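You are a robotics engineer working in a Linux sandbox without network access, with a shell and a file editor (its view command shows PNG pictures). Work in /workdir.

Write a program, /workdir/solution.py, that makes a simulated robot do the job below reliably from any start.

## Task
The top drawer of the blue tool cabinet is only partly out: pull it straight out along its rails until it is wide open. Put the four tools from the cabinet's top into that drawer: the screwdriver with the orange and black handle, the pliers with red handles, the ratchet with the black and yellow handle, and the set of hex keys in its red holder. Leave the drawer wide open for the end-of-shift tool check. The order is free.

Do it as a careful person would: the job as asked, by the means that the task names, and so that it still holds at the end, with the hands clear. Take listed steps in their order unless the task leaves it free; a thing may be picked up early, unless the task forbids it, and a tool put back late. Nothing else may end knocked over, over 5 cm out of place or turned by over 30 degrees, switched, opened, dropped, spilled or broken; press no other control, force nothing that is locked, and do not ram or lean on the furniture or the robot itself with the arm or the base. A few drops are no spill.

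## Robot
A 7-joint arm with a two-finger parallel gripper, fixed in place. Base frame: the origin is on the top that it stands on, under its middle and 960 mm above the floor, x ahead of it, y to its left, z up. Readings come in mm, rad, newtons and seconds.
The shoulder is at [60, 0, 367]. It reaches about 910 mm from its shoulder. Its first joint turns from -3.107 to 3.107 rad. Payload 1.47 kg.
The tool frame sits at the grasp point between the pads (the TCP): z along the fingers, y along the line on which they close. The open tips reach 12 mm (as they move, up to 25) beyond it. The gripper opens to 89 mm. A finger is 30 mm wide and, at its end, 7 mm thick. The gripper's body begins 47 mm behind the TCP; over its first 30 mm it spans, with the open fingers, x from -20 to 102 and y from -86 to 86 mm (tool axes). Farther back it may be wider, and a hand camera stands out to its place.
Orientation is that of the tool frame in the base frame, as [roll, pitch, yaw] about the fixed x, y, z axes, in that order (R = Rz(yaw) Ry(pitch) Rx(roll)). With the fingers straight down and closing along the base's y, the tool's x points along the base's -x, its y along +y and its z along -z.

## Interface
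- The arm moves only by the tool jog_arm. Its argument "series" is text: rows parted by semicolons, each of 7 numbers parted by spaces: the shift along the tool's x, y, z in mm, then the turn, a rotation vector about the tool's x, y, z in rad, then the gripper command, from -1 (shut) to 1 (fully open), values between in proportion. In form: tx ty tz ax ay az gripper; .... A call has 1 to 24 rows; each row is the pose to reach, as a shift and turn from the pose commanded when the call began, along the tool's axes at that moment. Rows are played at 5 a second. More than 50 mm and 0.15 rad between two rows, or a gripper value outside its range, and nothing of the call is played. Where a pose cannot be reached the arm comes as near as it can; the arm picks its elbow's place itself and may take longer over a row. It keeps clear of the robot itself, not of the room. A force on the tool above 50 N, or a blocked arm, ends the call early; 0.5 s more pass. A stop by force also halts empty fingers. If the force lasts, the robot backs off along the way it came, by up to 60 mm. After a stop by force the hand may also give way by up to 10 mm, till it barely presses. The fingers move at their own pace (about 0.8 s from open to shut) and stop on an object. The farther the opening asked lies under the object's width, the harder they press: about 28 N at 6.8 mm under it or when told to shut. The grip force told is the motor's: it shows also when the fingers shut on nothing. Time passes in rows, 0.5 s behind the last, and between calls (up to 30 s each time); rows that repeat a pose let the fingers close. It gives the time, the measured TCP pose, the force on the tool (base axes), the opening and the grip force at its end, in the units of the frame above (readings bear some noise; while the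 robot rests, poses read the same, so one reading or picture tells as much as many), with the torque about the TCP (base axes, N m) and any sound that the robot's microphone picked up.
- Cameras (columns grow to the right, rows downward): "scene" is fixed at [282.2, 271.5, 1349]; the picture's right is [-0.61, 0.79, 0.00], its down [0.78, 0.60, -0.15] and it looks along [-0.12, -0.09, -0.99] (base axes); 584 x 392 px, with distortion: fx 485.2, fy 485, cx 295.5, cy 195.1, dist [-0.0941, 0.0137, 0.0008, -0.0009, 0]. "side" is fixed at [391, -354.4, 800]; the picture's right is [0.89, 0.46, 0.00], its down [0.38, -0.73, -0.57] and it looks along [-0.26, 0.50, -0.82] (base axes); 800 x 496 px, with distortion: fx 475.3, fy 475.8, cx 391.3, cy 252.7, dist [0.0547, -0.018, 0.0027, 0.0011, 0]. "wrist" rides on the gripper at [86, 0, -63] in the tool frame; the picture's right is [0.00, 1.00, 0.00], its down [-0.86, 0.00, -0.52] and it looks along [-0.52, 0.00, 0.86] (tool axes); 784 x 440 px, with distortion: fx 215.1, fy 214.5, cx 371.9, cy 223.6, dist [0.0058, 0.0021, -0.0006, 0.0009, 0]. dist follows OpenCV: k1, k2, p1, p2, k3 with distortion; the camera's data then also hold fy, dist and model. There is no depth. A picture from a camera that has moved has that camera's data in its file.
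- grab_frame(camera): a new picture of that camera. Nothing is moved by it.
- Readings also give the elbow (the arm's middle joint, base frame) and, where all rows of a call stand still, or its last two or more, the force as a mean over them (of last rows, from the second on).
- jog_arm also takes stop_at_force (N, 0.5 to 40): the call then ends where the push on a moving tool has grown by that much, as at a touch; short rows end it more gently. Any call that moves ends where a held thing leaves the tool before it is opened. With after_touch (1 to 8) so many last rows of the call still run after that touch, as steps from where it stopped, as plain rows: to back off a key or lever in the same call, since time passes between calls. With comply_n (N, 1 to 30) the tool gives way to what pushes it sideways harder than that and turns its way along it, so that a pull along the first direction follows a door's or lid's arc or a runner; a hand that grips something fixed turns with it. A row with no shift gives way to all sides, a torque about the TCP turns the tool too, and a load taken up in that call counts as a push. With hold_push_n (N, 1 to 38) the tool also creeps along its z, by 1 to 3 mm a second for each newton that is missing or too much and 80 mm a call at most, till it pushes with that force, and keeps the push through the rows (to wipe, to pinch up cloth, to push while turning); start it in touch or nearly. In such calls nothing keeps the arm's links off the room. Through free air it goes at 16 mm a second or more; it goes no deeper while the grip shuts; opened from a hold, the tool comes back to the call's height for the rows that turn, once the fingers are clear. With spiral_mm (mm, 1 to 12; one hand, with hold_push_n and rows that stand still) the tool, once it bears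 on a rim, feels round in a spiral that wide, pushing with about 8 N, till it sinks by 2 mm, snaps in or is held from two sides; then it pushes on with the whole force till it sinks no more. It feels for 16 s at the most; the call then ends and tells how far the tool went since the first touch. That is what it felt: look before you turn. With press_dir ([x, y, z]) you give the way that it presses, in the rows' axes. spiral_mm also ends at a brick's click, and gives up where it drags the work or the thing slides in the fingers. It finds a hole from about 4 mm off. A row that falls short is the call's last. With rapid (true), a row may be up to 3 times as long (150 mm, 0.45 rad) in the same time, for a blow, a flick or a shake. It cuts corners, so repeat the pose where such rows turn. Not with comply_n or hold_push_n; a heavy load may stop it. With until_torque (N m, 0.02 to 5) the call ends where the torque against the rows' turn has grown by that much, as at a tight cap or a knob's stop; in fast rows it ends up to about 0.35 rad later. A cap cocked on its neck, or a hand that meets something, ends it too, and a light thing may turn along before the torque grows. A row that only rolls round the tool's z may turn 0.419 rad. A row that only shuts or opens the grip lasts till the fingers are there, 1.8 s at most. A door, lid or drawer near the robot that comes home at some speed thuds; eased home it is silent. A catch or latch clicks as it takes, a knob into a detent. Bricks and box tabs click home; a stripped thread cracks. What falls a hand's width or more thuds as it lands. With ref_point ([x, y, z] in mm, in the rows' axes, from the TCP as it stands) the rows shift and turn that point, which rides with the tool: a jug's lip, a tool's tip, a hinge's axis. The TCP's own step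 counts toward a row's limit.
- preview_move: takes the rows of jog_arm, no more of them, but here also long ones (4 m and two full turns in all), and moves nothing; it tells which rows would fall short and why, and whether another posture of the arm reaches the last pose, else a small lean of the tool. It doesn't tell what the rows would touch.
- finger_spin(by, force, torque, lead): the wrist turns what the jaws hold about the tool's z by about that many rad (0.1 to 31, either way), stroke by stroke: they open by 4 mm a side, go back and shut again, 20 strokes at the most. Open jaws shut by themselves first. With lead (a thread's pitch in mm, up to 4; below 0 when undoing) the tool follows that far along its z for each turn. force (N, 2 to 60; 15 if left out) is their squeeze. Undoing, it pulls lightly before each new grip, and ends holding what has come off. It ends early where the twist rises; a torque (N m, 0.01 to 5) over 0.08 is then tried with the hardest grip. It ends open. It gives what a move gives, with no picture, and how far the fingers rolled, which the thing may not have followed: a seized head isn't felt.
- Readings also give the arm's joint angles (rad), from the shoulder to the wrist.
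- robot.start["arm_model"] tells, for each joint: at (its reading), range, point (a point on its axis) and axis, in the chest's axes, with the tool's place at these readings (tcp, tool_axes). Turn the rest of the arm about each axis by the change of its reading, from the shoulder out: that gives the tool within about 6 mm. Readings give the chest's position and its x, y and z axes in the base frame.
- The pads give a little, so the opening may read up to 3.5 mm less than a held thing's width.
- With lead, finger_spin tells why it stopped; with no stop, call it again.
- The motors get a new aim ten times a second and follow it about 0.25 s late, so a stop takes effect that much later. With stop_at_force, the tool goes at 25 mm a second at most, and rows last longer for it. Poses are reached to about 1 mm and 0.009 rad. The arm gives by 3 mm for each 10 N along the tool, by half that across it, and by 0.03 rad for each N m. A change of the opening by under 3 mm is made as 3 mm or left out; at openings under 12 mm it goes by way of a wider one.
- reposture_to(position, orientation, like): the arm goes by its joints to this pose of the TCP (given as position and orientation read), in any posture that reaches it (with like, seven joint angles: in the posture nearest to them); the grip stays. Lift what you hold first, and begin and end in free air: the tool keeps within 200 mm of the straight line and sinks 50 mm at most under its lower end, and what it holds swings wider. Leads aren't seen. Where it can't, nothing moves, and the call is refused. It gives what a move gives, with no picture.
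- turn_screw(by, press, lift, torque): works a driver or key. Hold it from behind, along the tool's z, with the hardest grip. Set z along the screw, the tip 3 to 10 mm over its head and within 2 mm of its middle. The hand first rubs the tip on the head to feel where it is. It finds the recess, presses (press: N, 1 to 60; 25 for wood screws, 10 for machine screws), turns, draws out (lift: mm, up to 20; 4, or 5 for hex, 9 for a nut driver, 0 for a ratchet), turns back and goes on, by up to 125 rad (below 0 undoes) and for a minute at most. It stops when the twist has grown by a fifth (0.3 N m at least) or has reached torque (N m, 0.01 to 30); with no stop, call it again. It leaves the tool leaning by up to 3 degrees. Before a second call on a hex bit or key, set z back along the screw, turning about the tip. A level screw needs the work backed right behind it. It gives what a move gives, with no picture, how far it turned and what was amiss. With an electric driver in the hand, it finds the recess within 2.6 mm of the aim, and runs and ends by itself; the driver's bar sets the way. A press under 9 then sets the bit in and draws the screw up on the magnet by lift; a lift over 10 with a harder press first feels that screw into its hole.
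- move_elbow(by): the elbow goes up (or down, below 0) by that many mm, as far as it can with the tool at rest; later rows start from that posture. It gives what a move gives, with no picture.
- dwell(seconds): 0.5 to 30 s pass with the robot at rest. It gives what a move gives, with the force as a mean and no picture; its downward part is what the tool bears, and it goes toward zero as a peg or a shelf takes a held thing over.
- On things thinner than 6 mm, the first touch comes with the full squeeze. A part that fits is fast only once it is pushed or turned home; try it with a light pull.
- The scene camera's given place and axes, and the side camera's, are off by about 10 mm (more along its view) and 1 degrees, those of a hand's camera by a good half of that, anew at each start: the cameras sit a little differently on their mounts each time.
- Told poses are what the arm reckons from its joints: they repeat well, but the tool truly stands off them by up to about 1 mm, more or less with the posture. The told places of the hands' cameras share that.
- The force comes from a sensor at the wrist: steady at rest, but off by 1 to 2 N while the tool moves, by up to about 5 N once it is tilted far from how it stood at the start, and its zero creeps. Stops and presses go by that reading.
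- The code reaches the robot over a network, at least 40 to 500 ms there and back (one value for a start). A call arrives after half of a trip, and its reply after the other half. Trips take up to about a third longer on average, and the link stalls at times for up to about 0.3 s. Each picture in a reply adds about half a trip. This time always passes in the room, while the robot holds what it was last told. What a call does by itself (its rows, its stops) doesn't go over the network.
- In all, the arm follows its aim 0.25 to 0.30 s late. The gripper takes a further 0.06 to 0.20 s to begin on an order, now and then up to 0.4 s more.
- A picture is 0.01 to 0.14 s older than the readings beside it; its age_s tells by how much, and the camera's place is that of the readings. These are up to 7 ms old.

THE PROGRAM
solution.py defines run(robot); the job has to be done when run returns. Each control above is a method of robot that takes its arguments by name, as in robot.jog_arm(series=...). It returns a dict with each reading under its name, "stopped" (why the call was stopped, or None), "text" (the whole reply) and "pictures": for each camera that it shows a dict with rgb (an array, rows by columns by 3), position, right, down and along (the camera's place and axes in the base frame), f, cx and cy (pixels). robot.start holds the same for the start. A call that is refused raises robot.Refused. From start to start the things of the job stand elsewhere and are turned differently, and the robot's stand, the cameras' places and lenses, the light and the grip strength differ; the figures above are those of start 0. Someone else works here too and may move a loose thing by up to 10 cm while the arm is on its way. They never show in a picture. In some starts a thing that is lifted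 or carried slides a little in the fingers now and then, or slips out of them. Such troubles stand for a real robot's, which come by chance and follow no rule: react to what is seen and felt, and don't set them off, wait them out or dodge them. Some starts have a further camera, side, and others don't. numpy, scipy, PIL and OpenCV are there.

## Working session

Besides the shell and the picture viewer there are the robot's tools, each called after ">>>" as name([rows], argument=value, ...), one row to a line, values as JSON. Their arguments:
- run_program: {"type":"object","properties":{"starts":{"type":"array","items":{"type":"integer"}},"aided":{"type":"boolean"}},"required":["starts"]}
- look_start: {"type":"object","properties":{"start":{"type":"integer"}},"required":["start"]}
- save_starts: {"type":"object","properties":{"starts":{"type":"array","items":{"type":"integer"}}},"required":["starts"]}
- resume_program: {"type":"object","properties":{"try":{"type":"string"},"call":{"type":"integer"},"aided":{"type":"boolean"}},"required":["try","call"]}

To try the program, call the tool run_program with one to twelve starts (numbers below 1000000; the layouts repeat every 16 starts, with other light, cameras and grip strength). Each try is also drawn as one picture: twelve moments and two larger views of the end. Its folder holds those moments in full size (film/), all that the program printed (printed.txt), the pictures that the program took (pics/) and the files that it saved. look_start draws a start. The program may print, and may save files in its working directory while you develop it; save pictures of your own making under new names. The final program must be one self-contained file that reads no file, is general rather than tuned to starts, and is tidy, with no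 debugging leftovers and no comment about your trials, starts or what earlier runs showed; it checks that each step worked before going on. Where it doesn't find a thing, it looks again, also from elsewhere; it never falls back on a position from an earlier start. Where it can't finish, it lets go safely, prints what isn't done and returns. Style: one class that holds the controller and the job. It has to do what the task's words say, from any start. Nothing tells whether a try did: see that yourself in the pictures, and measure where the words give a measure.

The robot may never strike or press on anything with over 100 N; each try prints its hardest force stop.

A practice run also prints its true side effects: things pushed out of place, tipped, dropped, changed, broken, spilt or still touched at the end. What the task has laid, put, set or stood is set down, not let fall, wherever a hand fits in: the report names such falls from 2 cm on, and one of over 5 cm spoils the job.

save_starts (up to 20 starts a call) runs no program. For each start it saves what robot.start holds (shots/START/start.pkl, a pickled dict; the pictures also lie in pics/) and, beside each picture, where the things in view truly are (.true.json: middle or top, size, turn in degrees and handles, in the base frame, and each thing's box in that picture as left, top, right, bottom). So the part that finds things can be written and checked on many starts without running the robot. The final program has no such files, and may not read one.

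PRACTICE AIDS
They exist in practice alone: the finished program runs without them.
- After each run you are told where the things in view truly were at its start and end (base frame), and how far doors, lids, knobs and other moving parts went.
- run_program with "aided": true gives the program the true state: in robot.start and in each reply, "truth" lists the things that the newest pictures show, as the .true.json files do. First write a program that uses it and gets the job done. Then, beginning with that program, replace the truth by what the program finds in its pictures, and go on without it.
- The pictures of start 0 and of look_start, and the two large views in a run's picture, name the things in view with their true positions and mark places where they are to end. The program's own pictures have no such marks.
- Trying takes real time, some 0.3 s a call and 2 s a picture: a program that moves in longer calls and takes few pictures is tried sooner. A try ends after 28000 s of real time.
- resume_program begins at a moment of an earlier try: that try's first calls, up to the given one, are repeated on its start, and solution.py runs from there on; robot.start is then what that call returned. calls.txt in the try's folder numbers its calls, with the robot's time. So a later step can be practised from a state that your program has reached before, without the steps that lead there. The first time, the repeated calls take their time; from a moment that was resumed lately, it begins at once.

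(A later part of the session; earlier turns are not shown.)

```bash
cd /workdir && cat dev/main.py
```

```text
"""Pull the tool cabinet's top drawer wide open and lay the four tools from the cabinet's top into it.

Lengths are in mm and angles in rad. A pose is a 4 x 4 matrix, in the base frame unless said otherwise.
The cabinet's frame has its origin on the mat, at the middle of the top's front edge, with x along that
edge and y the way the drawer opens. A tool's frame has its origin on the surface under the tool's
middle, with x toward its working end.
"""
import itertools
from collections import namedtuple

import cv2
import numpy as np
from scipy.ndimage import maximum_filter1d
from scipy.optimize import least_squares
from scipy.spatial.transform import Rotation

# The cabinet.
TOP_HALF, TOP_DEPTH = 340.0, 460.0
RIM_WIDTH, RIM_Z = 8.0, 10.0
DRAWER_HALF, DRAWER_FLOOR_Z, DRAWER_FRONT_Z = 288.0, -108.0, -30.0
FRONT_THICKNESS, HANDLE_DEPTH = 15.0, 39.0
WIDE_OPEN = 370.0

# The robot.
SHOULDER = np.array([60.0, 0.0, 0.0])
STAND_LOW, STAND_HIGH = (-137, -137, 60), (137, 212, 1000)
FULLY_OPEN = 88.8
MAX_TWIST = 2.1

# The tools, made of round bars (colour, x0, y0, x1, y1, width, low z, high z).
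# A tool stays level in a grip within `leeway` of its `balance` point; `max_roll` limits the hand's lean across it.
Shape = namedtuple("Shape", "name middle_z balance leeway max_roll bars")
SHAPES = (
    Shape("screwdriver", 15, -42, 24, 0.4,
          (("orange", -100, 0, -82, 0, 31, 1, 29), ("black", -82, 0, -24, 0, 33, 0, 31),
           ("orange", -24, 0, 0, 0, 26, 2, 28), ("steel", 0, 0, 88, 0, 6, 12, 18),
           ("black", 88, 0, 100, 0, 6, 12, 18))),
    Shape("ratchet", 13, 37, 8, 0.3,
          (("yellow", -100, 0, -81, 0, 28, 1, 26), ("black", -81, 0, -21, 0, 29, 0, 27),
           ("yellow", -21, 0, 4, 0, 24, 2, 24), ("steel", 4, 0, 68, 0, 14, 7, 17),
           ("steel", 68, 0, 99, 0, 32, 3, 25))),
    Shape("pliers", 8, 0, 12, 0.1,
          (("red", -87, 20, -35, 21, 14, 0, 17), ("red", -35, 21, 16, 14, 16, 0, 17),
           ("red", -87, -20, -35, -21, 14, 0, 17), ("red", -35, -21, 16, -14, 16, 0, 17),
           ("steel", 28, 0, 84, 0, 23, 2, 14))),
    Shape("hex keys", 18, 0, 30, 0.3,
          (("red", -52, 15.5, 52, 15.5, 6, 0, 28), ("red", -52, -15.5, 52, -15.5, 6, 0, 28),
           ("yellow", -48, -8, 33, -8, 8, 14, 24), ("steel", -48, 4, 15, 4, 15, 14, 22))),
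)
NAMES = tuple(dict.fromkeys(shape.name for shape in SHAPES))
COLOURS = ("red", "orange", "yellow", "steel")
FOUND_SCORE, CONFIRMED_SCORE = 0.48, 0.3

# The job.
LIFT = 45.0
MAX_TRIES = 7
TOP_VIEWS = ((215, -215, 220, 0), (200, -140, 200, 1.0), (190, -330, 200, -1.2), (130, -100, 140, 0.2),
             (130, -350, 140, -0.2))
DRAWER_VIEWS = ((60, 180, 120, 0), (130, 200, 120, 1.3), (-20, 240, 120, 1.6), (150, 90, 130, -0.8))

Sighting = namedtuple("Sighting", "shape place score")
Grasp = namedtuple("Grasp", "hand opening width tool_in_hand balanced")


class Trouble(Exception):
    """A step of the job didn't work."""


def pose(position=(0, 0, 0), turn=(0, 0, 0)):
    """The pose at a position, turned by roll, pitch and yaw."""
    matrix = np.eye(4)
    matrix[:3, :3] = Rotation.from_euler("xyz", turn).as_matrix()
    matrix[:3, 3] = position
    return matrix


def flat(x=0.0, y=0.0, z=0.0, yaw=0.0):
    return pose((x, y, z), (0, 0, yaw))


def fingers_down(x, y, z, yaw):
    return pose((x, y, z), (np.pi, 0, yaw))


def raised(frame, height):
    return flat(z=height) @ frame


def moved(frame, points):
    return np.asarray(points, float) @ frame[:3, :3].T + frame[:3, 3]


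def inverse(frame):
    return np.linalg.inv(frame)


def distance(a, b):
    return np.linalg.norm(a[:3, 3] - b[:3, 3])


def wrap(angle):
    return (angle + np.pi) % (2 * np.pi) - np.pi


def heading(frame):
    return np.arctan2(frame[1, 0], frame[0, 0])


def bearing(frame):
    return np.arctan2(frame[1, 3] - SHOULDER[1], frame[0, 3] - SHOULDER[0])


def twist(hand):
    """How far the hand's camera side is turned from pointing away from the arm's base."""
    return wrap(heading(hand) - bearing(hand))


def reach(frame):
    return np.linalg.norm((frame[:3, 3] - SHOULDER)[:2])


def drawn_out(hand, radius):
    """The same pose, shifted away from the arm's base until it is at least that far from it."""
    shift = max(0.0, radius - reach(hand))
    return flat(shift * np.cos(bearing(hand)), shift * np.sin(bearing(hand))) @ hand


def at_least(hand, z):
    """The same pose, raised until it is at least that high."""
    return raised(hand, max(0.0, z - hand[2, 3]))


def lattice(xs, ys, zs):
    return np.array(list(itertools.product(xs, ys, zs)), float)


def tip_reach(opening):
    """How far the fingertips stand out beyond the TCP."""
    return np.interp(opening, (0, 18, 31, 44, 58, 71, 89), (24.5, 25.3, 25.0, 23.7, 21.6, 18.5, 12.3))


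def hand_outline(opening):
    """Points on the fingers, the gripper's body and its camera, in the hand's frame."""
    parts = [lattice([-62], [-17, 0, 17], [-80, -125]), lattice([72, 88, 104], [-18, 0, 18], [-58, -100])]
    for back, thickness in (0, 0), (0, 7), (10, 9), (20, 12), (35, 20), (47, 26), (58, 31), (70, 37), (82, 42):
        side = opening / 2 + thickness
        parts.append(lattice(np.linspace(-15, 15, 5), [-side, side], [tip_reach(opening) - back]))
    for back, half in (47, 25), (62, 29), (77, 33), (100, 38), (130, 38):
        parts.append(lattice([-half, half], np.linspace(-42, 42, 7), [-back]))
        parts.append(lattice([-15, 0, 15], [-52, 52], [-back]))
    return np.vstack(parts)


def bars(shape):
    """For each bar of a tool: its colour, its frame, and the corners of its box in that frame."""
    for colour, x0, y0, x1, y1, width, low, high in shape.bars:
        yield (colour, flat(x0, y0, 0, np.arctan2(y1 - y0, x1 - x0)),
               np.array([0, -width / 2, low]), np.array([np.hypot(x1 - x0, y1 - y0), width / 2, high]))


def tool_outline(shape):
    """Points on a tool, in its own frame."""
    return np.vstack([moved(frame, lattice(np.linspace(0, high[0], 12), [low[1], high[1]], [low[2], high[2]]))
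                      for _, frame, low, high in bars(shape)])


def sweep(path, points):
    """Where points that ride with the hand get to along a path."""
    return np.vstack([moved(hand, points) for hand in path])


def box(frame, low, high, margin):
    return inverse(frame), np.subtract(low, margin), np.add(high, margin)


def clearance(points, boxes):
    """The least gap between points and boxes; below zero where a point lies inside one."""
    gaps = []
    for into_box, low, high in boxes:
        local = moved(into_box, points)
        gaps.append(np.maximum(low - local, local - high).max(-1).min())
    return min(gaps, default=np.inf)


def camera_pose(picture):
    frame = pose(picture["position"])
    frame[:3, :3] = np.column_stack([picture["right"], picture["down"], picture["along"]])
    return frame


def rectify(picture, image, camera, frame, xs, ys):
    """An image laid out like the picture, resampled on the grid xs, ys of a frame's plane; NaN where unseen."""
    grid = np.stack([*np.meshgrid(xs, ys), np.zeros((len(ys), len(xs)))], -1)
    x, y, z = np.moveaxis(moved(inverse(camera) @ frame, grid), -1, 0)
    x, y = x / np.maximum(z, 1), y / np.maximum(z, 1)
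    k1, k2, p1, p2, k3 = picture.get("dist", np.zeros(5))
    r2 = x * x + y * y
    radial = 1 + k1 * r2 + k2 * r2 ** 2 + k3 * r2 ** 3
    u = picture["cx"] + picture["f"] * (x * radial + 2 * p1 * x * y + p2 * (r2 + 2 * x * x))
    v = picture["cy"] + picture.get("fy", picture["f"]) * (y * radial + 2 * p2 * x * y + p1 * (r2 + 2 * y * y))
    outside = (z < 1) | (np.sqrt(r2) > 0.65 * np.hypot(*image.shape[:2]) / picture["f"])
    u[outside] = v[outside] = -10
    return cv2.remap(image.astype(np.float32), u.astype(np.float32), v.astype(np.float32), cv2.INTER_LINEAR,
                     borderValue=(np.nan,) * 4)


def blueness(rgb):
    red, _, blue = np.moveaxis(rgb.astype(np.float32), -1, 0)
    return np.clip((blue - red) / (blue + 40) - 0.1, 0, 1)


def guess_cabinet(picture):
    """The cabinet's rough pose: where its blue rim and drawer front fit best round the robot's stand."""
    step = 4
    span = np.arange(-1000, 1001, step)
    view = np.nan_to_num(rectify(picture, blueness(picture["rgb"]), camera_pose(picture), flat(z=RIM_Z), span, span))
    lines = cv2.morphologyEx(view, cv2.MORPH_TOPHAT, np.ones((9, 9)))
    lines = cv2.GaussianBlur(np.clip(lines / 0.15, 0, 1), (0, 0), 1.5)
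    half, depth, mid = int((TOP_HALF - RIM_WIDTH / 2) / step), int((TOP_DEPTH - RIM_WIDTH) / step), len(span) // 2
    rows, cols = np.ogrid[mid:mid + depth, mid - half:mid + half]
    best, cabinet = -1, None
    for degrees in range(360):
        turned = cv2.warpAffine(lines, cv2.getRotationMatrix2D((mid, mid), degrees, 1), lines.shape)
        across, along = cv2.blur(turned, (2 * half, 1)), cv2.blur(turned, (1, depth))
        front = maximum_filter1d(across[:, cols[0]], 80, axis=0)[rows[:, 0] + 52]
        score = (across[rows, cols] + across[rows - depth, cols] + 0.5 * front
                 + along[rows - depth // 2, cols - half] + along[rows - depth // 2, cols + half])
        if score.max() > best:
            row, col = np.unravel_index(score.argmax(), score.shape)
            best = score.max()
            cabinet = flat(yaw=np.radians(degrees)) @ flat((col - half) * step, row * step + RIM_WIDTH / 2)
    return cabinet


def blue_edge(picture, camera, frame, half_length, low, high, stripe):
    """Points of a frame's plane at which the first (0) or last (-1) blue stripe between y = low and high ends."""
    xs, ys = np.arange(-half_length, half_length, 8.0), np.arange(low, high, 0.5)
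    rgb = picture["rgb"].astype(np.float32)
    paint = (rgb[..., 2] - rgb[..., 0]) * (blueness(rgb) > 0)
    points = []
    for x, profile in zip(xs, rectify(picture, paint, camera, frame, xs, ys).T):
        blue = np.flatnonzero(profile > 25)
        if len(blue):
            near = np.nan_to_num(profile) * (np.abs(ys - ys[blue[stripe]]) < 30)
            end = np.flatnonzero(near > 0.45 * near.max())[-1]
            if end + 8 < len(ys) and np.isfinite(profile[end + 8]):
                points.append((x, ys[end], 0))
    return np.reshape(points, (-1, 3))


def fit_rim(pictures, cabinet):
    """Fit the cabinet's pose and the hand camera's mounting error to the rim in hand pictures.

    Returns both, or None where the pictures don't show enough of the rim.
    """
    sides = [(flat(0, 0, RIM_Z), TOP_HALF), (flat(0, -TOP_DEPTH, RIM_Z, np.pi), TOP_HALF),
             (flat(TOP_HALF, -TOP_DEPTH / 2, RIM_Z, -np.pi / 2), TOP_DEPTH / 2),
             (flat(-TOP_HALF, -TOP_DEPTH / 2, RIM_Z, np.pi / 2), TOP_DEPTH / 2)]
    likely_error = np.array([200, 200, 0.2, 5, 5, 8, 0.01, 0.01, 0.01])

    def unpack(values):
        return cabinet @ flat(values[0], values[1], 0, values[2]), pose(values[3:6], values[6:])

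    def misses(values):
        fitted, mount = unpack(values)
        for told, side, rays in edges:
            camera = inverse(fitted @ side) @ told @ mount
            turned = rays @ camera[:3, :3].T
            yield (camera[1, 3] - camera[2, 3] * turned[:, 1] / turned[:, 2]) * turned[:, 2] ** 2

    def residuals(values):
        return np.concatenate([*misses(values), 2 * values / likely_error])

    best = np.zeros(9)
    for band in 60, 20, 12:
        fitted, mount = unpack(best)
        edges = []
        for picture, (side, half_length) in itertools.product(pictures, sides):
            camera = camera_pose(picture) @ mount
            if (inverse(fitted @ side) @ camera)[1, 3] < 0:
                points = blue_edge(picture, camera, fitted @ side, half_length - 10, -band, band, 0)
                rays = moved(inverse(camera) @ fitted @ side, points)
                edges.append((camera_pose(picture), side, rays / np.linalg.norm(rays, axis=1, keepdims=True)))
        best = least_squares(residuals, best, x_scale=likely_error, loss="soft_l1", f_scale=band / 20).x
    fits = [np.sum(np.abs(miss) < 2) for miss in misses(best)]
    seen_sides = sum(sum(n for n, edge in zip(fits, edges) if edge[1] is side) > 25 for side, _ in sides)
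    return unpack(best) if seen_sides >= 3 and np.all(np.abs(best) < 3.5 * likely_error) else None


def ramp(value, low, high):
    return np.clip((value - low) / (high - low), 0, 1)


def colour_shares(rgb):
    """How much each pixel of a view of a dark surface belongs to each of COLOURS."""
    seen = np.isfinite(rgb[..., 0])
    hsv = cv2.cvtColor(np.nan_to_num(rgb) / 255, cv2.COLOR_RGB2HSV)
    hue, saturation, value = (hsv[..., 0] + 90) % 360 - 90, hsv[..., 1], hsv[..., 2]
    ground = np.median(value[seen]) if seen.any() else 1.0
    vivid = ramp(saturation * value, 0.08, 0.18) * ramp(saturation, 0.12, 0.24)
    red = vivid * ramp(hue, -35, -20) * ramp(hue, 18, 9)
    orange = vivid * ramp(hue, 8, 16) * ramp(hue, 43, 34)
    yellow = vivid * ramp(hue, 32, 41) * ramp(hue, 85, 70)
    orange = np.maximum(orange, yellow * ramp(value, 0.93, 0.99) * ramp(hue, 58, 48))
    steel = ramp(value, ground + 0.08, ground + 0.3) * (1 - np.maximum.reduce([red, orange, yellow]))
    return np.dstack([red, orange, yellow, steel]).astype(np.float32)


def template(shape, eye):
    """Weights at 1 mm a pixel for a tool as seen from a point in its frame, drawn on the plane through its middle.

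    They reward each bar's colour where the bar shows and punish that colour close by.
    """
    mid = 144
    labels = np.full((2 * mid + 1, 2 * mid + 1), -1, np.int16)
    for z, (index, (_, frame, low, high)) in itertools.product(np.arange(0.5, 32), enumerate(bars(shape))):
        if low[2] < z < high[2]:
            half = high[1] * np.sqrt(1 - ((2 * z - low[2] - high[2]) / (high[2] - low[2])) ** 2)
            corners = moved(frame, [(0, -half, z), (high[0], -half, z), (high[0], half, z), (0, half, z)])
            drawn = eye + (corners - eye) * (eye[2] - shape.middle_z) / (eye[2] - z)
            cv2.fillConvexPoly(labels, np.round(drawn[:, :2] + mid).astype(np.int32), index)
    weights = np.zeros((*labels.shape, len(COLOURS)), np.float32)
    coloured = [(bar[0], labels == index) for index, bar in enumerate(shape.bars) if bar[0] in COLOURS]
    for colour, mask in coloured:
        alike = np.any([other for name, other in coloured if name == colour], axis=0)
        near = cv2.distanceTransform((~mask).astype(np.uint8), cv2.DIST_L2, 3) < 12
        near &= cv2.distanceTransform((~alike).astype(np.uint8), cv2.DIST_L2, 3) > 2
        weights[..., COLOURS.index(colour)] += mask / max(mask.sum(), 1) - near / max(near.sum(), 1)
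    return weights / len(coloured)


def match(picture, camera, shape, weights, frame, half_size, step, angles):
    """The best sighting of a tool whose middle lies within half_size of a frame on the surface under it."""
    weights = cv2.GaussianBlur(weights, (0, 0), step / 2)[::step, ::step] * step ** 2
    mid = len(weights) // 2
    xs, ys = (step * np.arange(-(int(half / step) + mid), int(half / step) + mid + 1) for half in half_size)
< truncated lines 338-502 >
...TOP_DEPTH / 2), (TOP_HALF, TOP_DEPTH / 2)

    def drawer_area(self):
        depth = self.drawer_out - FRONT_THICKNESS
        return self.cabinet @ flat(0, depth / 2, DRAWER_FLOOR_Z), (DRAWER_HALF, depth / 2)

    def spot(self, picture, names, area):
        """Record where the picture shows these tools in an area; returns the names of those it shows."""
        camera = camera_pose(picture) @ self.mount
        sightings = [find_tool(picture, camera, shape, *area) for shape in SHAPES if shape.name in names]
        found = {sighting.shape.name: sighting for sighting in sorted(sightings, key=lambda sighting: sighting.score)
                 if sighting.score > FOUND_SCORE}
        self.seen.update(found)
        return set(found)

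    def search(self, names, views, area):
        """Look from one view after another until all these tools are found; returns the names found."""
        found = set()
        for view in views:
            if found != names:
                found |= self.spot(self.go_to_view(*view), names - found, area)
        return found

    def locate(self, names):
        """Look for tools on the top and then in the drawer, and forget those that show in neither."""
        for name in names:
            self.seen.pop(name, None)
        for count in 2, None:
            self.search(names - set(self.seen), TOP_VIEWS[:count], self.top_area())
            self.search(names - set(self.seen), DRAWER_VIEWS[:count], self.drawer_area())

    def look_again(self, name):
        """Measure a tool's place from close by; returns how far that is from where it was last seen."""
        shape, place, _ = self.seen[name]
        picture = self.picture()
        sighting = refine(picture, camera_pose(picture) @ self.mount, shape, place)
        if sighting.score < CONFIRMED_SCORE:
            raise Trouble(f"the {name} no longer lay where last seen")
        self.seen[name] = sighting
        return distance(place, sighting.place)

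    # Planning

    def in_drawer(self, name):
        return name in self.seen and self.seen[name].place[2, 3] < DRAWER_FRONT_Z

    def obstacles(self, but=None):
        """Boxes round the robot's stand, the cabinet, the drawer and the tools, each with room to spare."""
        inner, front = TOP_HALF - RIM_WIDTH, self.drawer_out - FRONT_THICKNESS
        fixed = [((-TOP_HALF, -TOP_DEPTH, -70), (TOP_HALF, 0, -6), 3),
                 ((-TOP_HALF, -RIM_WIDTH, 0), (TOP_HALF, 0, RIM_Z), 2),
                 ((-TOP_HALF, -TOP_DEPTH, 0), (TOP_HALF, RIM_WIDTH - TOP_DEPTH, RIM_Z), 2),
                 ((inner, -TOP_DEPTH, 0), (TOP_HALF, 0, RIM_Z), 2),
                 ((-TOP_HALF, -TOP_DEPTH, 0), (-inner, 0, RIM_Z), 2),
                 ((DRAWER_HALF, 0, -200), (TOP_HALF, front, DRAWER_FRONT_Z), 4),
                 ((-TOP_HALF, 0, -200), (-DRAWER_HALF, front, DRAWER_FRONT_Z), 4),
                 ((-TOP_HALF, front, -200), (TOP_HALF, self.drawer_out + HANDLE_DEPTH, DRAWER_FRONT_Z), 4)]
        boxes = [box(np.eye(4), STAND_LOW, STAND_HIGH, 12)] + [box(self.cabinet, *part) for part in fixed]
        return boxes + self.tool_boxes(but, 2.5)

    def tool_boxes(self, but, margin):
        return [box(place @ frame, low * (1, 1, 0), high, margin)
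                for shape, place, _ in self.seen.values() if shape.name != but
                for _, frame, low, high in bars(shape)]

    def pinches(self, name):
        """Hand poses that shut across a tool, the plainest first, as (pose, tool's width, whether it balances)."""
        shape, place, _ = self.seen[name]
        outline = tool_outline(shape)
        spots = [*shape.balance + shape.leeway * np.linspace(-1, 1, 5),
                 *(x for x in np.arange(outline[:, 0].min() + 5, outline[:, 0].max(), 15)
                   if abs(x - shape.balance) > shape.leeway)]
        options = []
        for x, flip, pitch, roll in itertools.product(spots, (0, np.pi), np.arange(-3, 4) * 0.17, np.arange(-3, 4) * 0.13):
            width = 2 * np.abs(outline[np.abs(outline[:, 0] - x) < 15, 1]).max()
            hand = place @ flat(x, 0, shape.middle_z, flip) @ pose(turn=(np.pi + roll, pitch, 0))
            hand = hand @ flat(z=shape.middle_z - tip_reach(width))
            if abs(roll) <= shape.max_roll and abs(twist(hand)) < MAX_TWIST:
                off_balance = abs(x - shape.balance) / shape.leeway
                balanced = off_balance < 1.01
                cramped = max(0.0, 200 - reach(hand @ flat(z=-200))) / 100
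                cost = ((0.3 * off_balance if balanced else 1.3) + abs(pitch) + 2.5 * abs(roll) + cramped
                        + 0.06 * abs(twist(hand)) + 0.03 * abs(wrap(heading(hand) - heading(self.hand))))
                options.append((cost, hand, width, balanced))
        return [option[1:] for option in sorted(options, key=lambda option: option[0])]

    def grasps(self, name):
        """Ways to pinch a tool with the hand clear of everything on its way down, the plainest first."""
        shape, place, _ = self.seen[name]
        boxes = self.obstacles()
        for pinch, width, balanced in self.pinches(name):
            for tip_z, (gap, shift) in itertools.product((2, RIM_Z + 3), ((26, 0), (16, 0), (20, 5), (20, -5), (9, 0))):
                outline = hand_outline(width + gap)
                lowest = moved(pinch, np.vstack([outline, hand_outline(width)]))[:, 2].min()
                hand = raised(pinch, place[2, 3] + tip_z - lowest)
                shifted = place @ flat(y=shift) @ inverse(place) @ hand
                path = [raised(shifted, height) for height in (0, 12, 25, LIFT)]
                if tip_z <= shape.middle_z and clearance(sweep(path, outline), boxes) > 0:
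                    yield Grasp(shifted, width + gap, width, inverse(hand) @ place, balanced and tip_z < shape.middle_z - 3)
                    break

    @staticmethod
    def viewpoint(grasp):
        return drawn_out(raised(grasp.hand, 100), 270)

    def choose_grasp(self, name):
        for grasp in itertools.islice(self.grasps(name), 150):
            above = raised(grasp.hand, LIFT)
            if self.in_reach(self.viewpoint(grasp), above, grasp.hand, above, opening=grasp.opening):
                return grasp
        raise Trouble(f"there was no room to grip the {name}")

    def carries(self, name, grasp):
        """Ways to take a gripped tool to a free place in the drawer, as goals that end on the drawer's floor."""
        tool = moved(grasp.tool_in_hand, tool_outline(self.seen[name].shape))
        load = np.vstack([tool, hand_outline(grasp.width)])
        boxes, taken = self.obstacles(but=name), self.tool_boxes(name, 25) + self.blocked
        floor, _ = self.drawer_area()
        for x in 195, 113, 31, -51, 154, 72, -10, -92, -133:
            ends = [floor @ flat(x, 0, 0, yaw) @ inverse(grasp.tool_in_hand) for yaw in (np.pi / 2, -np.pi / 2)]
            for end, radius in itertools.product(sorted(ends, key=lambda hand: abs(twist(hand))), (320, 380, 0)):
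                if (abs(twist(end)) < MAX_TWIST and clearance(moved(end, tool), taken) > 0
                        and clearance(moved(end, hand_outline(grasp.width + 20)), boxes) > 0):
                    over = at_least(end, grasp.hand[2, 3])
                    goals = [raised(goal, LIFT) for goal in (grasp.hand, *self.detour(over, radius), over)] + [end]
                    if clearance(sweep(self.route(*goals, step=LIFT / 3)[3:], load), boxes) > 0:
                        yield goals

    def slides(self, name, grasp):
        """Ways to slide a pinched tool toward the open part of its surface, as goals."""
        shape, place, _ = self.seen[name]
        tool = moved(grasp.tool_in_hand, tool_outline(shape))
        load = np.vstack([tool, hand_outline(grasp.width + 18)])
        boxes, taken = self.obstacles(but=name), self.tool_boxes(name, 20)
        least = min(0.0, clearance(moved(grasp.hand, load), boxes)) - 0.5
        middle = self.drawer_area()[0] if self.in_drawer(name) else self.cabinet @ flat(TOP_HALF / 2, -TOP_DEPTH / 2)
        shifts = [flat(length * np.cos(angle), length * np.sin(angle))
                  for length in (40, 70, 100) for angle in np.arange(16) * np.pi / 8]
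        for shift in sorted(shifts, key=lambda shift: distance(shift @ place, middle)):
            end = shift @ grasp.hand
            if clearance(moved(end, tool), taken) > 0 and clearance(sweep(self.route(end, step=6), load), boxes) > least:
                yield [end]

    def first_in_reach(self, ways, grasp):
        return next((goals for goals in itertools.islice(ways, 20) if self.in_reach(*goals, opening=grasp.width)), None)

    # The job

    def choose_handle_grip(self):
        """Hand poses on the drawer's handle now and past the end of its travel."""
        stand = [box(np.eye(4), STAND_LOW, STAND_HIGH, 60)]
        y = self.drawer_out + (HANDLE_DEPTH - FRONT_THICKNESS) / 2
        for x, yaw in itertools.product((0, 50, 100, 150), (0, np.pi)):
            grip = self.cabinet @ fingers_down(x, y, DRAWER_FRONT_Z - 5, yaw)
            end = self.cabinet @ fingers_down(x, y + WIDE_OPEN + 30 - self.drawer_out, DRAWER_FRONT_Z - 5, yaw)
            if (max(abs(twist(grip)), abs(twist(end))) < MAX_TWIST
                    and clearance(moved(grip, hand_outline(FULLY_OPEN)), stand) > 0
                    and self.in_reach(raised(grip, 150), grip, end, opening=FULLY_OPEN)):
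                return grip, end
        raise Trouble("the drawer's handle is out of reach")

    def open_drawer(self):
        """Pinch the handle and the drawer's front from above and draw them out to the rails' stop."""
        thickness = FRONT_THICKNESS + HANDLE_DEPTH
        for force in 10, 20, 30:
            grip, end = self.choose_handle_grip()
            self.opening = FULLY_OPEN
            self.move(raised(grip, 150), raised(grip, 35))
            if not self.feel(grip, 8):
                self.set_fingers(0)
                if abs(self.width - thickness) < 8:
                    self.feel(end, force)
                self.set_fingers(thickness + 24)
            self.move(raised(self.hand, 100))
            if self.drawer_is_wide_open():
                return
        raise Trouble("the drawer doesn't come wide open")

    def pinch(self, name):
        """Shut the fingers on a tool; returns the grasp."""
        grasp = self.choose_grasp(name)
        self.opening = FULLY_OPEN
        self.move(self.viewpoint(grasp))
        self.look_again(name)
        grasp = self.choose_grasp(name)
        self.opening = grasp.opening
        self.move(raised(grasp.hand, LIFT))
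        self.feel(grasp.hand, 5)
        if distance(self.hand, grasp.hand) > 5:
            raise Trouble(f"the fingers met something on their way down to the {name}")
        if self.look_again(name) > 13:
            raise Trouble(f"the {name} no longer lay between the fingers")
        self.set_fingers(0)
        self.picked_at = self.hand
        if abs(self.width - grasp.width) > 6:
            raise Trouble(f"the grip on the {name} had the wrong width")
        return grasp

    def let_go(self):
        self.set_fingers(self.width + 18)
        self.picked_at = None
        self.move(raised(self.hand, LIFT))

    def stow(self, name):
        """Set a tool down on the drawer's floor, or, where it can't be carried from its place, slide it to a better one."""
        grasp = self.pinch(name)
        goals = grasp.balanced and self.first_in_reach(self.carries(name, grasp), grasp)
        if not goals:
            goals = self.first_in_reach(self.slides(name, grasp), grasp)
            if not goals:
                raise Trouble(f"there was no clear way for the {name}")
            self.feel(goals[0], 12)
            self.let_go()
            return
        *way, end = goals
        self.move(way[0], step=12)
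        self.move(*way[1:], raised(end, LIFT), step=25)
        touched = self.feel(raised(end, -8), 6)
        if abs(self.width - grasp.width) > 10:
            raise Trouble(f"the {name} slipped")
        if not touched or distance(self.hand, end) > 15:
            self.blocked.append(box(end @ grasp.tool_in_hand, (0, 0, 0), (0, 0, 0), 20))
            raise Trouble(f"the {name} didn't come down on the drawer's floor")
        self.let_go()
        self.opening = FULLY_OPEN
        self.move(raised(end, 130))
        if name not in self.spot(self.picture(), self.stowed | {name}, self.drawer_area()):
            raise Trouble(f"the {name} didn't show in the drawer")
        self.stowed.add(name)

    def recover(self):
        """Put whatever is still held back where it was picked up, and lift the hand clear."""
        if self.picked_at is not None:
            self.note(self.robot.dwell(seconds=1))
            if self.width > 3 and distance(self.hand, self.picked_at) > 5:
                above = raised(self.picked_at, LIFT)
                self.play(self.route(at_least(self.hand, above[2, 3]), step=20))
                self.play(self.route(*self.detour(above), above, step=20))
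                self.feel(raised(self.hand, -200), 6)
            self.set_fingers(self.width + 18)
            self.picked_at = None
        self.play(self.route(raised(self.hand, LIFT), step=20))

    def stow_tools(self):
        """Work through the tools, the one nearest the drawer first, until all show in it or their tries are used up."""
        tries = dict.fromkeys(NAMES, 0)
        while left := {name for name in NAMES if name not in self.stowed and tries[name] < MAX_TRIES}:
            try:
                self.locate(left)
                for name in left - set(self.seen):
                    tries[name] += 3
                if left & set(self.seen):
                    name = min(left & set(self.seen), key=lambda tool: (
                        tries[tool], -(inverse(self.cabinet) @ self.seen[tool].place)[1, 3]))
                    tries[name] += 1
                    self.stow(name)
                if self.stowed == set(NAMES):
                    self.stowed = self.search(self.stowed, DRAWER_VIEWS, self.drawer_area())
            except (Trouble, self.robot.Refused) as trouble:
                print(f"Looking again: {trouble}.")
                self.recover()

    def run(self):
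        try:
            self.find_cabinet()
            self.open_drawer()
            self.stow_tools()
            if not self.drawer_is_wide_open():
                self.open_drawer()
        except (Trouble, self.robot.Refused) as trouble:
            print(f"Stopped: {trouble}.")
            self.recover()
        missing = [name for name in NAMES if not self.in_drawer(name)]
        if self.drawer_out is None or self.drawer_out < WIDE_OPEN - 8:
            print("Not done: the drawer isn't wide open.")
        print(f"Not done: not seen in the drawer: {', '.join(missing)}." if missing else "All four tools are in the drawer.")


def run(robot):
    DrawerJob(robot).run()
```

```bash
cd /workdir && cat dev/probe.py && ls runs dev
```

```text
# ---- practice wrapper (not part of the final program) ----
import pickle as _pickle, time as _time
_NAMES = {"screwdriver": "cross screwdriver", "hex keys": "hex key set", "pliers": "pliers", "ratchet": "ratchet"}
_LOG = open("log.txt", "w"); _print = print
def _log(*a): _print(*a, file=_LOG, flush=True)
def print(*a): _log(*a); _print(*a)
class _Spy:
    def __init__(s, robot):
        s.r = robot; s.start = robot.start; s.Refused = robot.Refused; s.n = 0; s.truth = {}; s.t = 0; s.log = []; s.see(robot.start)
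    def see(s, rep):
        for t in rep.get("truth", []): s.truth[t["name"]] = t
    def __getattr__(s, name):
        def call(**kw):
            try: rep = getattr(s.r, name)(**kw)
            except s.r.Refused as e:
                print("  REFUSED", name, e); raise
            s.n += 1; s.see(rep)
            if name == "preview_move":
                if "short" in rep["text"]: _log(f"  {s.n} preview:", rep["text"][18:110])
            elif name != "grab_frame":
                s.t = rep["time_s"]
                extra = [l for l in rep["text"].split("\n") if l.split(":")[0] not in ("time_s","position","orientation","contact_force","torque","gripper_width","finger_force","joint angles","elbow","chest position","chest axes","joints allow a turn about the tool's z of")]
                extra = " ".join(extra).replace("the force on the tool changed by as much as was asked; the commanded pose now lies on the row's line, as far along as the tool got", "TOUCH")
                _log(f"  {s.n} {name[:4]} t{s.t:.0f}", np.round(rep["position"]).astype(int), "q", np.round(rep["joint angles"], 1), "F", np.round(rep["contact_force"], 1), "w", rep["gripper_width"], extra)
            return rep
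        return call
_DATA = []
_refine = refine
_find_tool = find_tool
_area = None
def find_tool(picture, camera, shape, frame, half_size):
    global _area
    _area = frame, half_size
    s = _find_tool(picture, camera, shape, frame, half_size); _area = None
    return s
def refine(picture, camera, shape, place):
    s = _refine(picture, camera, shape, place); t = _job.robot.truth.get(_NAMES[shape.name]); e = ""
    if t:
        T = flat(*t["centre"], np.radians(t["yaw"])) @ flat(0, 8 * (shape.name == "pliers")); D = inverse(T) @ s.place
        e = f"err {D[0,3]:.1f} {D[1,3]:.1f} {np.degrees(heading(D)):.1f} truez {t['centre'][2]} tilt {t.get('tilt')}"
    frame, half = _area or (place, (14, 10))
    _DATA.append(dict(n=_job.robot.n, picture=picture, camera=camera, name=shape.name, frame=frame, half=half, truth=dict(_job.robot.truth), cab=_job.cabinet, hand=_job.hand, width=_job.width))
    _log(f"  {_job.robot.n} see {shape.name} {s.score:.2f}", s.place[:3, 3].round(), f"{np.degrees(heading(s.place)):.0f}", e)
    return s
class _Job(DrawerJob):
    def measure_drawer(s, picture):
        ok = super().measure_drawer(picture); d = s.robot.truth.get("top tool cabinet drawer")
        _log("  drawer", ok, s.drawer_out, d and d["now"]); return ok
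    def find_cabinet(s):
        super().find_cabinet()
        print("CAB", s.cabinet[:2, 3].round(1), round(np.degrees(heading(s.cabinet)), 2), "mount", s.mount[:3, 3].round(1), np.degrees(Rotation.from_matrix(s.mount[:3, :3]).as_rotvec()).round(2))
    def choose_grasp(s, name):
        g = super().choose_grasp(name)
        if g is not None:
            D = inverse(s.seen[name].place) @ g.hand
            _log("  grasp", name, D[:3, 3].round(1), Rotation.from_matrix(D[:3, :3] @ np.diag([1, -1, -1])).as_euler("xyz").round(2), "open", round(g.opening), "twist", round(twist(g.hand), 2), "" if g.balanced else "DRAG")
        return g
    def slides(s, name, grasp):
        print("slide", name, grasp.balanced); return super().slides(name, grasp)
    def stow(s, name):
        _log("STOW", name); return super().stow(name)
def run(robot):
    global _job
    np.set_printoptions(suppress=True, linewidth=200)
    _job = _Job(_Spy(robot)); _job.run()
    _pickle.dump(_DATA, open("data.pkl", "wb"))
    print("cpu", round(_time.process_time(), 1))
dev:
base.py
data.py
ev.py
exp_grip.py
geo.py
kin.py
lib.py
main.py
probe.py
t1.py
t2.py
t3.py
t4.py
vis.py

runs:
002_start0
003_start0
004_start0
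007_start0
008_start0
009_start0
010_start1
010_start2
010_start3
010_start4
011_start1
011_start2
011_start4
011_start5
011_start6
011_start7
011_start8
011_start9
012_start0
013_start1
013_start10
013_start2
013_start5
013_start6
013_start7
013_start8
013_start9
014_start11
014_start12
014_start13
014_start14
014_start15
```

```bash
cd /workdir && sed -n 330,505p dev/main.py
```

```text
def match(picture, camera, shape, weights, frame, half_size, step, angles):
    """The best sighting of a tool whose middle lies within half_size of a frame on the surface under it."""
    weights = cv2.GaussianBlur(weights, (0, 0), step / 2)[::step, ::step] * step ** 2
    mid = len(weights) // 2
    xs, ys = (step * np.arange(-(int(half / step) + mid), int(half / step) + mid + 1) for half in half_size)
    shares = colour_shares(rectify(picture, picture["rgb"], camera, raised(frame, shape.middle_z), xs, ys))
    best = Sighting(shape, frame, -1.0)
    for angle in angles:
        turned = cv2.warpAffine(weights, cv2.getRotationMatrix2D((mid, mid), -np.degrees(angle), 1), weights.shape[:2])
        _, score, _, (col, row) = cv2.minMaxLoc(cv2.matchTemplate(shares, turned, cv2.TM_CCORR))
        if score > best.score:
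            best = Sighting(shape, frame @ flat(xs[col + mid], ys[row + mid], 0, angle), score)
    return best


def refine(picture, camera, shape, place):
    """The best sighting of a tool close to a place."""
    weights = template(shape, (inverse(place) @ camera)[:3, 3])
    return match(picture, camera, shape, weights, place, (14, 10), 1, np.radians(np.arange(-6, 7)))


def find_tool(picture, camera, shape, frame, half_size):
    """The best sighting of a tool in a rectangle of a surface."""
    weights = template(shape, np.array([0, 0, 1000]))
    rough = match(picture, camera, shape, weights, frame, half_size, 3, np.radians(np.arange(0, 360, 5)))
    return refine(picture, camera, shape, rough.place)


class DrawerJob:
    """Drives the arm through the job."""

    def __init__(self, robot):
        self.robot = robot
        self.note(robot.start)
        self.opening = FULLY_OPEN
        self.mount = np.eye(4)
        self.cabinet = None
        self.drawer_out = None
        self.seen = {}
        self.stowed = set()
        self.blocked = []
        self.picked_at = None

    # Moving

    def note(self, reply):
        self.hand = pose(reply["position"], reply["orientation"])
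        self.joints = np.array(reply["joint angles"])
        self.width = reply["gripper_width"]
        return reply

    def route(self, *goals, step=40):
        """Poses in straight lines from the hand through the goals, turning the way that spares the last joint."""
        path, here = [], self.hand
        yaw = bearing(here) + wrap(twist(here) + self.joints[6] / 2) - self.joints[6] / 2
        for goal in goals:
            turn = bearing(goal) + twist(goal) - yaw
            lean = Rotation.from_matrix((inverse(flat(yaw=turn) @ here) @ goal)[:3, :3]).as_rotvec()
            count = int(max(distance(here, goal) / step, (abs(turn) + np.linalg.norm(lean)) / 0.13)) + 1
            for share in np.arange(1, count + 1) / count:
                point = flat(yaw=share * turn) @ here
                point[:3, :3] = point[:3, :3] @ Rotation.from_rotvec(share * lean).as_matrix()
                point[:3, 3] = here[:3, 3] + share * (goal[:3, 3] - here[:3, 3])
                path.append(point)
            here, yaw = goal, yaw + turn
        return path

    def detour(self, goal, radius=330):
        """Waypoints toward a goal that keep their distance from the arm's base."""
        path = self.route(goal, step=10)
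        points = [path[len(path) * fifths // 5] for fifths in range(1, 5)]
        return [drawn_out(point, radius) for point in points] if min(map(reach, points)) < radius else []

    def series(self, path, opening):
        rows = []
        for point in path:
            offset = inverse(self.hand) @ point
            row = [*offset[:3, 3], *Rotation.from_matrix(offset[:3, :3]).as_rotvec(), 2 * opening / FULLY_OPEN - 1]
            rows.append(" ".join(f"{value:.4f}" for value in row))
        return "; ".join(rows)

    def play(self, path, **options):
        """Follow a path; returns why the arm stopped early, or None."""
        for first in range(0, len(path), 20):
            series = self.series(path[first:first + 20], self.opening)
            stopped = self.note(self.robot.jog_arm(series=series, **options))["stopped"]
            if stopped or distance(self.hand, path[:first + 20][-1]) > 10:
                return stopped or "out of reach"
        return None

    def move(self, *goals, step=40):
        stopped = self.play(self.route(*goals, step=step))
        if stopped:
            raise Trouble(f"a move ended early ({stopped})")

    def feel(self, goal, force):
        """Go slowly toward a goal; returns whether something stopped the hand on the way."""
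        return self.play(self.route(goal, step=8), stop_at_force=force) is not None

    def set_fingers(self, opening):
        self.opening = min(opening, FULLY_OPEN)
        self.play([self.hand])

    def in_reach(self, *goals, opening):
        path = self.route(*goals)
        corners = {len(self.route(*goals[:count + 1])) - 1 for count in range(len(goals))}
        rows = [path[index] for index in sorted(corners | set(range(0, len(path), len(path) // 14 + 1)))]
        return "would fall short" not in self.robot.preview_move(series=self.series(rows, opening))["text"]

    def straighten(self):
        """Bring the elbow back over the line from the base to the empty hand, which must be in free air."""
        if abs(self.joints[4]) > 0.8:
            self.note(self.robot.move_elbow(by=300))
        if abs(self.joints[2]) + abs(self.joints[4]) > 0.6:
            try:
                self.note(self.robot.reposture_to(
                    position=list(self.hand[:3, 3]),
                    orientation=list(Rotation.from_matrix(self.hand[:3, :3]).as_euler("xyz")),
                    like=[bearing(self.hand), 0.0, 0.0, 2.5, 0.0, 0.7, -twist(self.hand)]))
            except self.robot.Refused as refusal:
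                print(f"The arm keeps its posture: {refusal}")

    def go_to_view(self, x, y, z, yaw):
        """Bring the empty hand to a pose high above the cabinet, and take a picture."""
        view = self.cabinet @ fingers_down(x, y, z, yaw)
        self.opening = FULLY_OPEN
        if self.hand[2, 3] < 110:
            self.move(drawn_out(at_least(self.hand, 120), 270))
        if abs(self.joints[4]) > 1.2:
            self.move(drawn_out(at_least(self.hand, 200), 350))
            self.straighten()
        self.move(*self.detour(view), view)
        if z >= 200:
            self.straighten()
        return self.picture()

    # Seeing

    def picture(self, camera="wrist"):
        return self.robot.grab_frame(camera=camera)["pictures"][camera]

    def find_cabinet(self):
        """Guess the cabinet's pose from afar, then measure it with the hand camera from three directions."""
        for camera in ["scene", *self.robot.start["pictures"]]:
            self.cabinet = guess_cabinet(self.picture(camera))
            pictures = [self.go_to_view(215, -215, 220, yaw) for yaw in np.copysign(1.5, self.joints[6]) * np.arange(-1, 2)]
            fit = fit_rim(pictures, self.cabinet)
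            if fit:
                self.cabinet, self.mount = fit
                if any(self.measure_drawer(picture) for picture in pictures):
                    return
        raise Trouble("the cabinet and its drawer weren't found")

    def measure_drawer(self, picture):
        """Update how far the drawer's front stands out of the cabinet; returns whether the picture shows it."""
        camera = camera_pose(picture) @ self.mount
        frame = raised(self.cabinet, DRAWER_FRONT_Z)
        edge = blue_edge(picture, camera, frame, DRAWER_HALF, 20, WIDE_OPEN + 50, -1)[:, 1]
        if len(edge) < 20 or np.sum(np.abs(edge - np.median(edge)) < 3) < max(20, len(edge) / 2):
            return False
        self.drawer_out = np.median(edge)
        return True

    def drawer_is_wide_open(self):
        if not any(self.measure_drawer(self.go_to_view(*view)) for view in DRAWER_VIEWS):
            raise Trouble("the drawer's front can't be seen")
        return self.drawer_out > WIDE_OPEN - 8

    def top_area(self):
        return self.cabinet @ flat(0, -TOP_DEPTH / 2), (TOP_HALF, TOP_DEPTH / 2)

    def drawer_area(self):
        depth = self.drawer_out - FRONT_THICKNESS
        return self.cabinet @ flat(0, depth / 2, DRAWER_FLOOR_Z), (DRAWER_HALF, depth / 2)
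```

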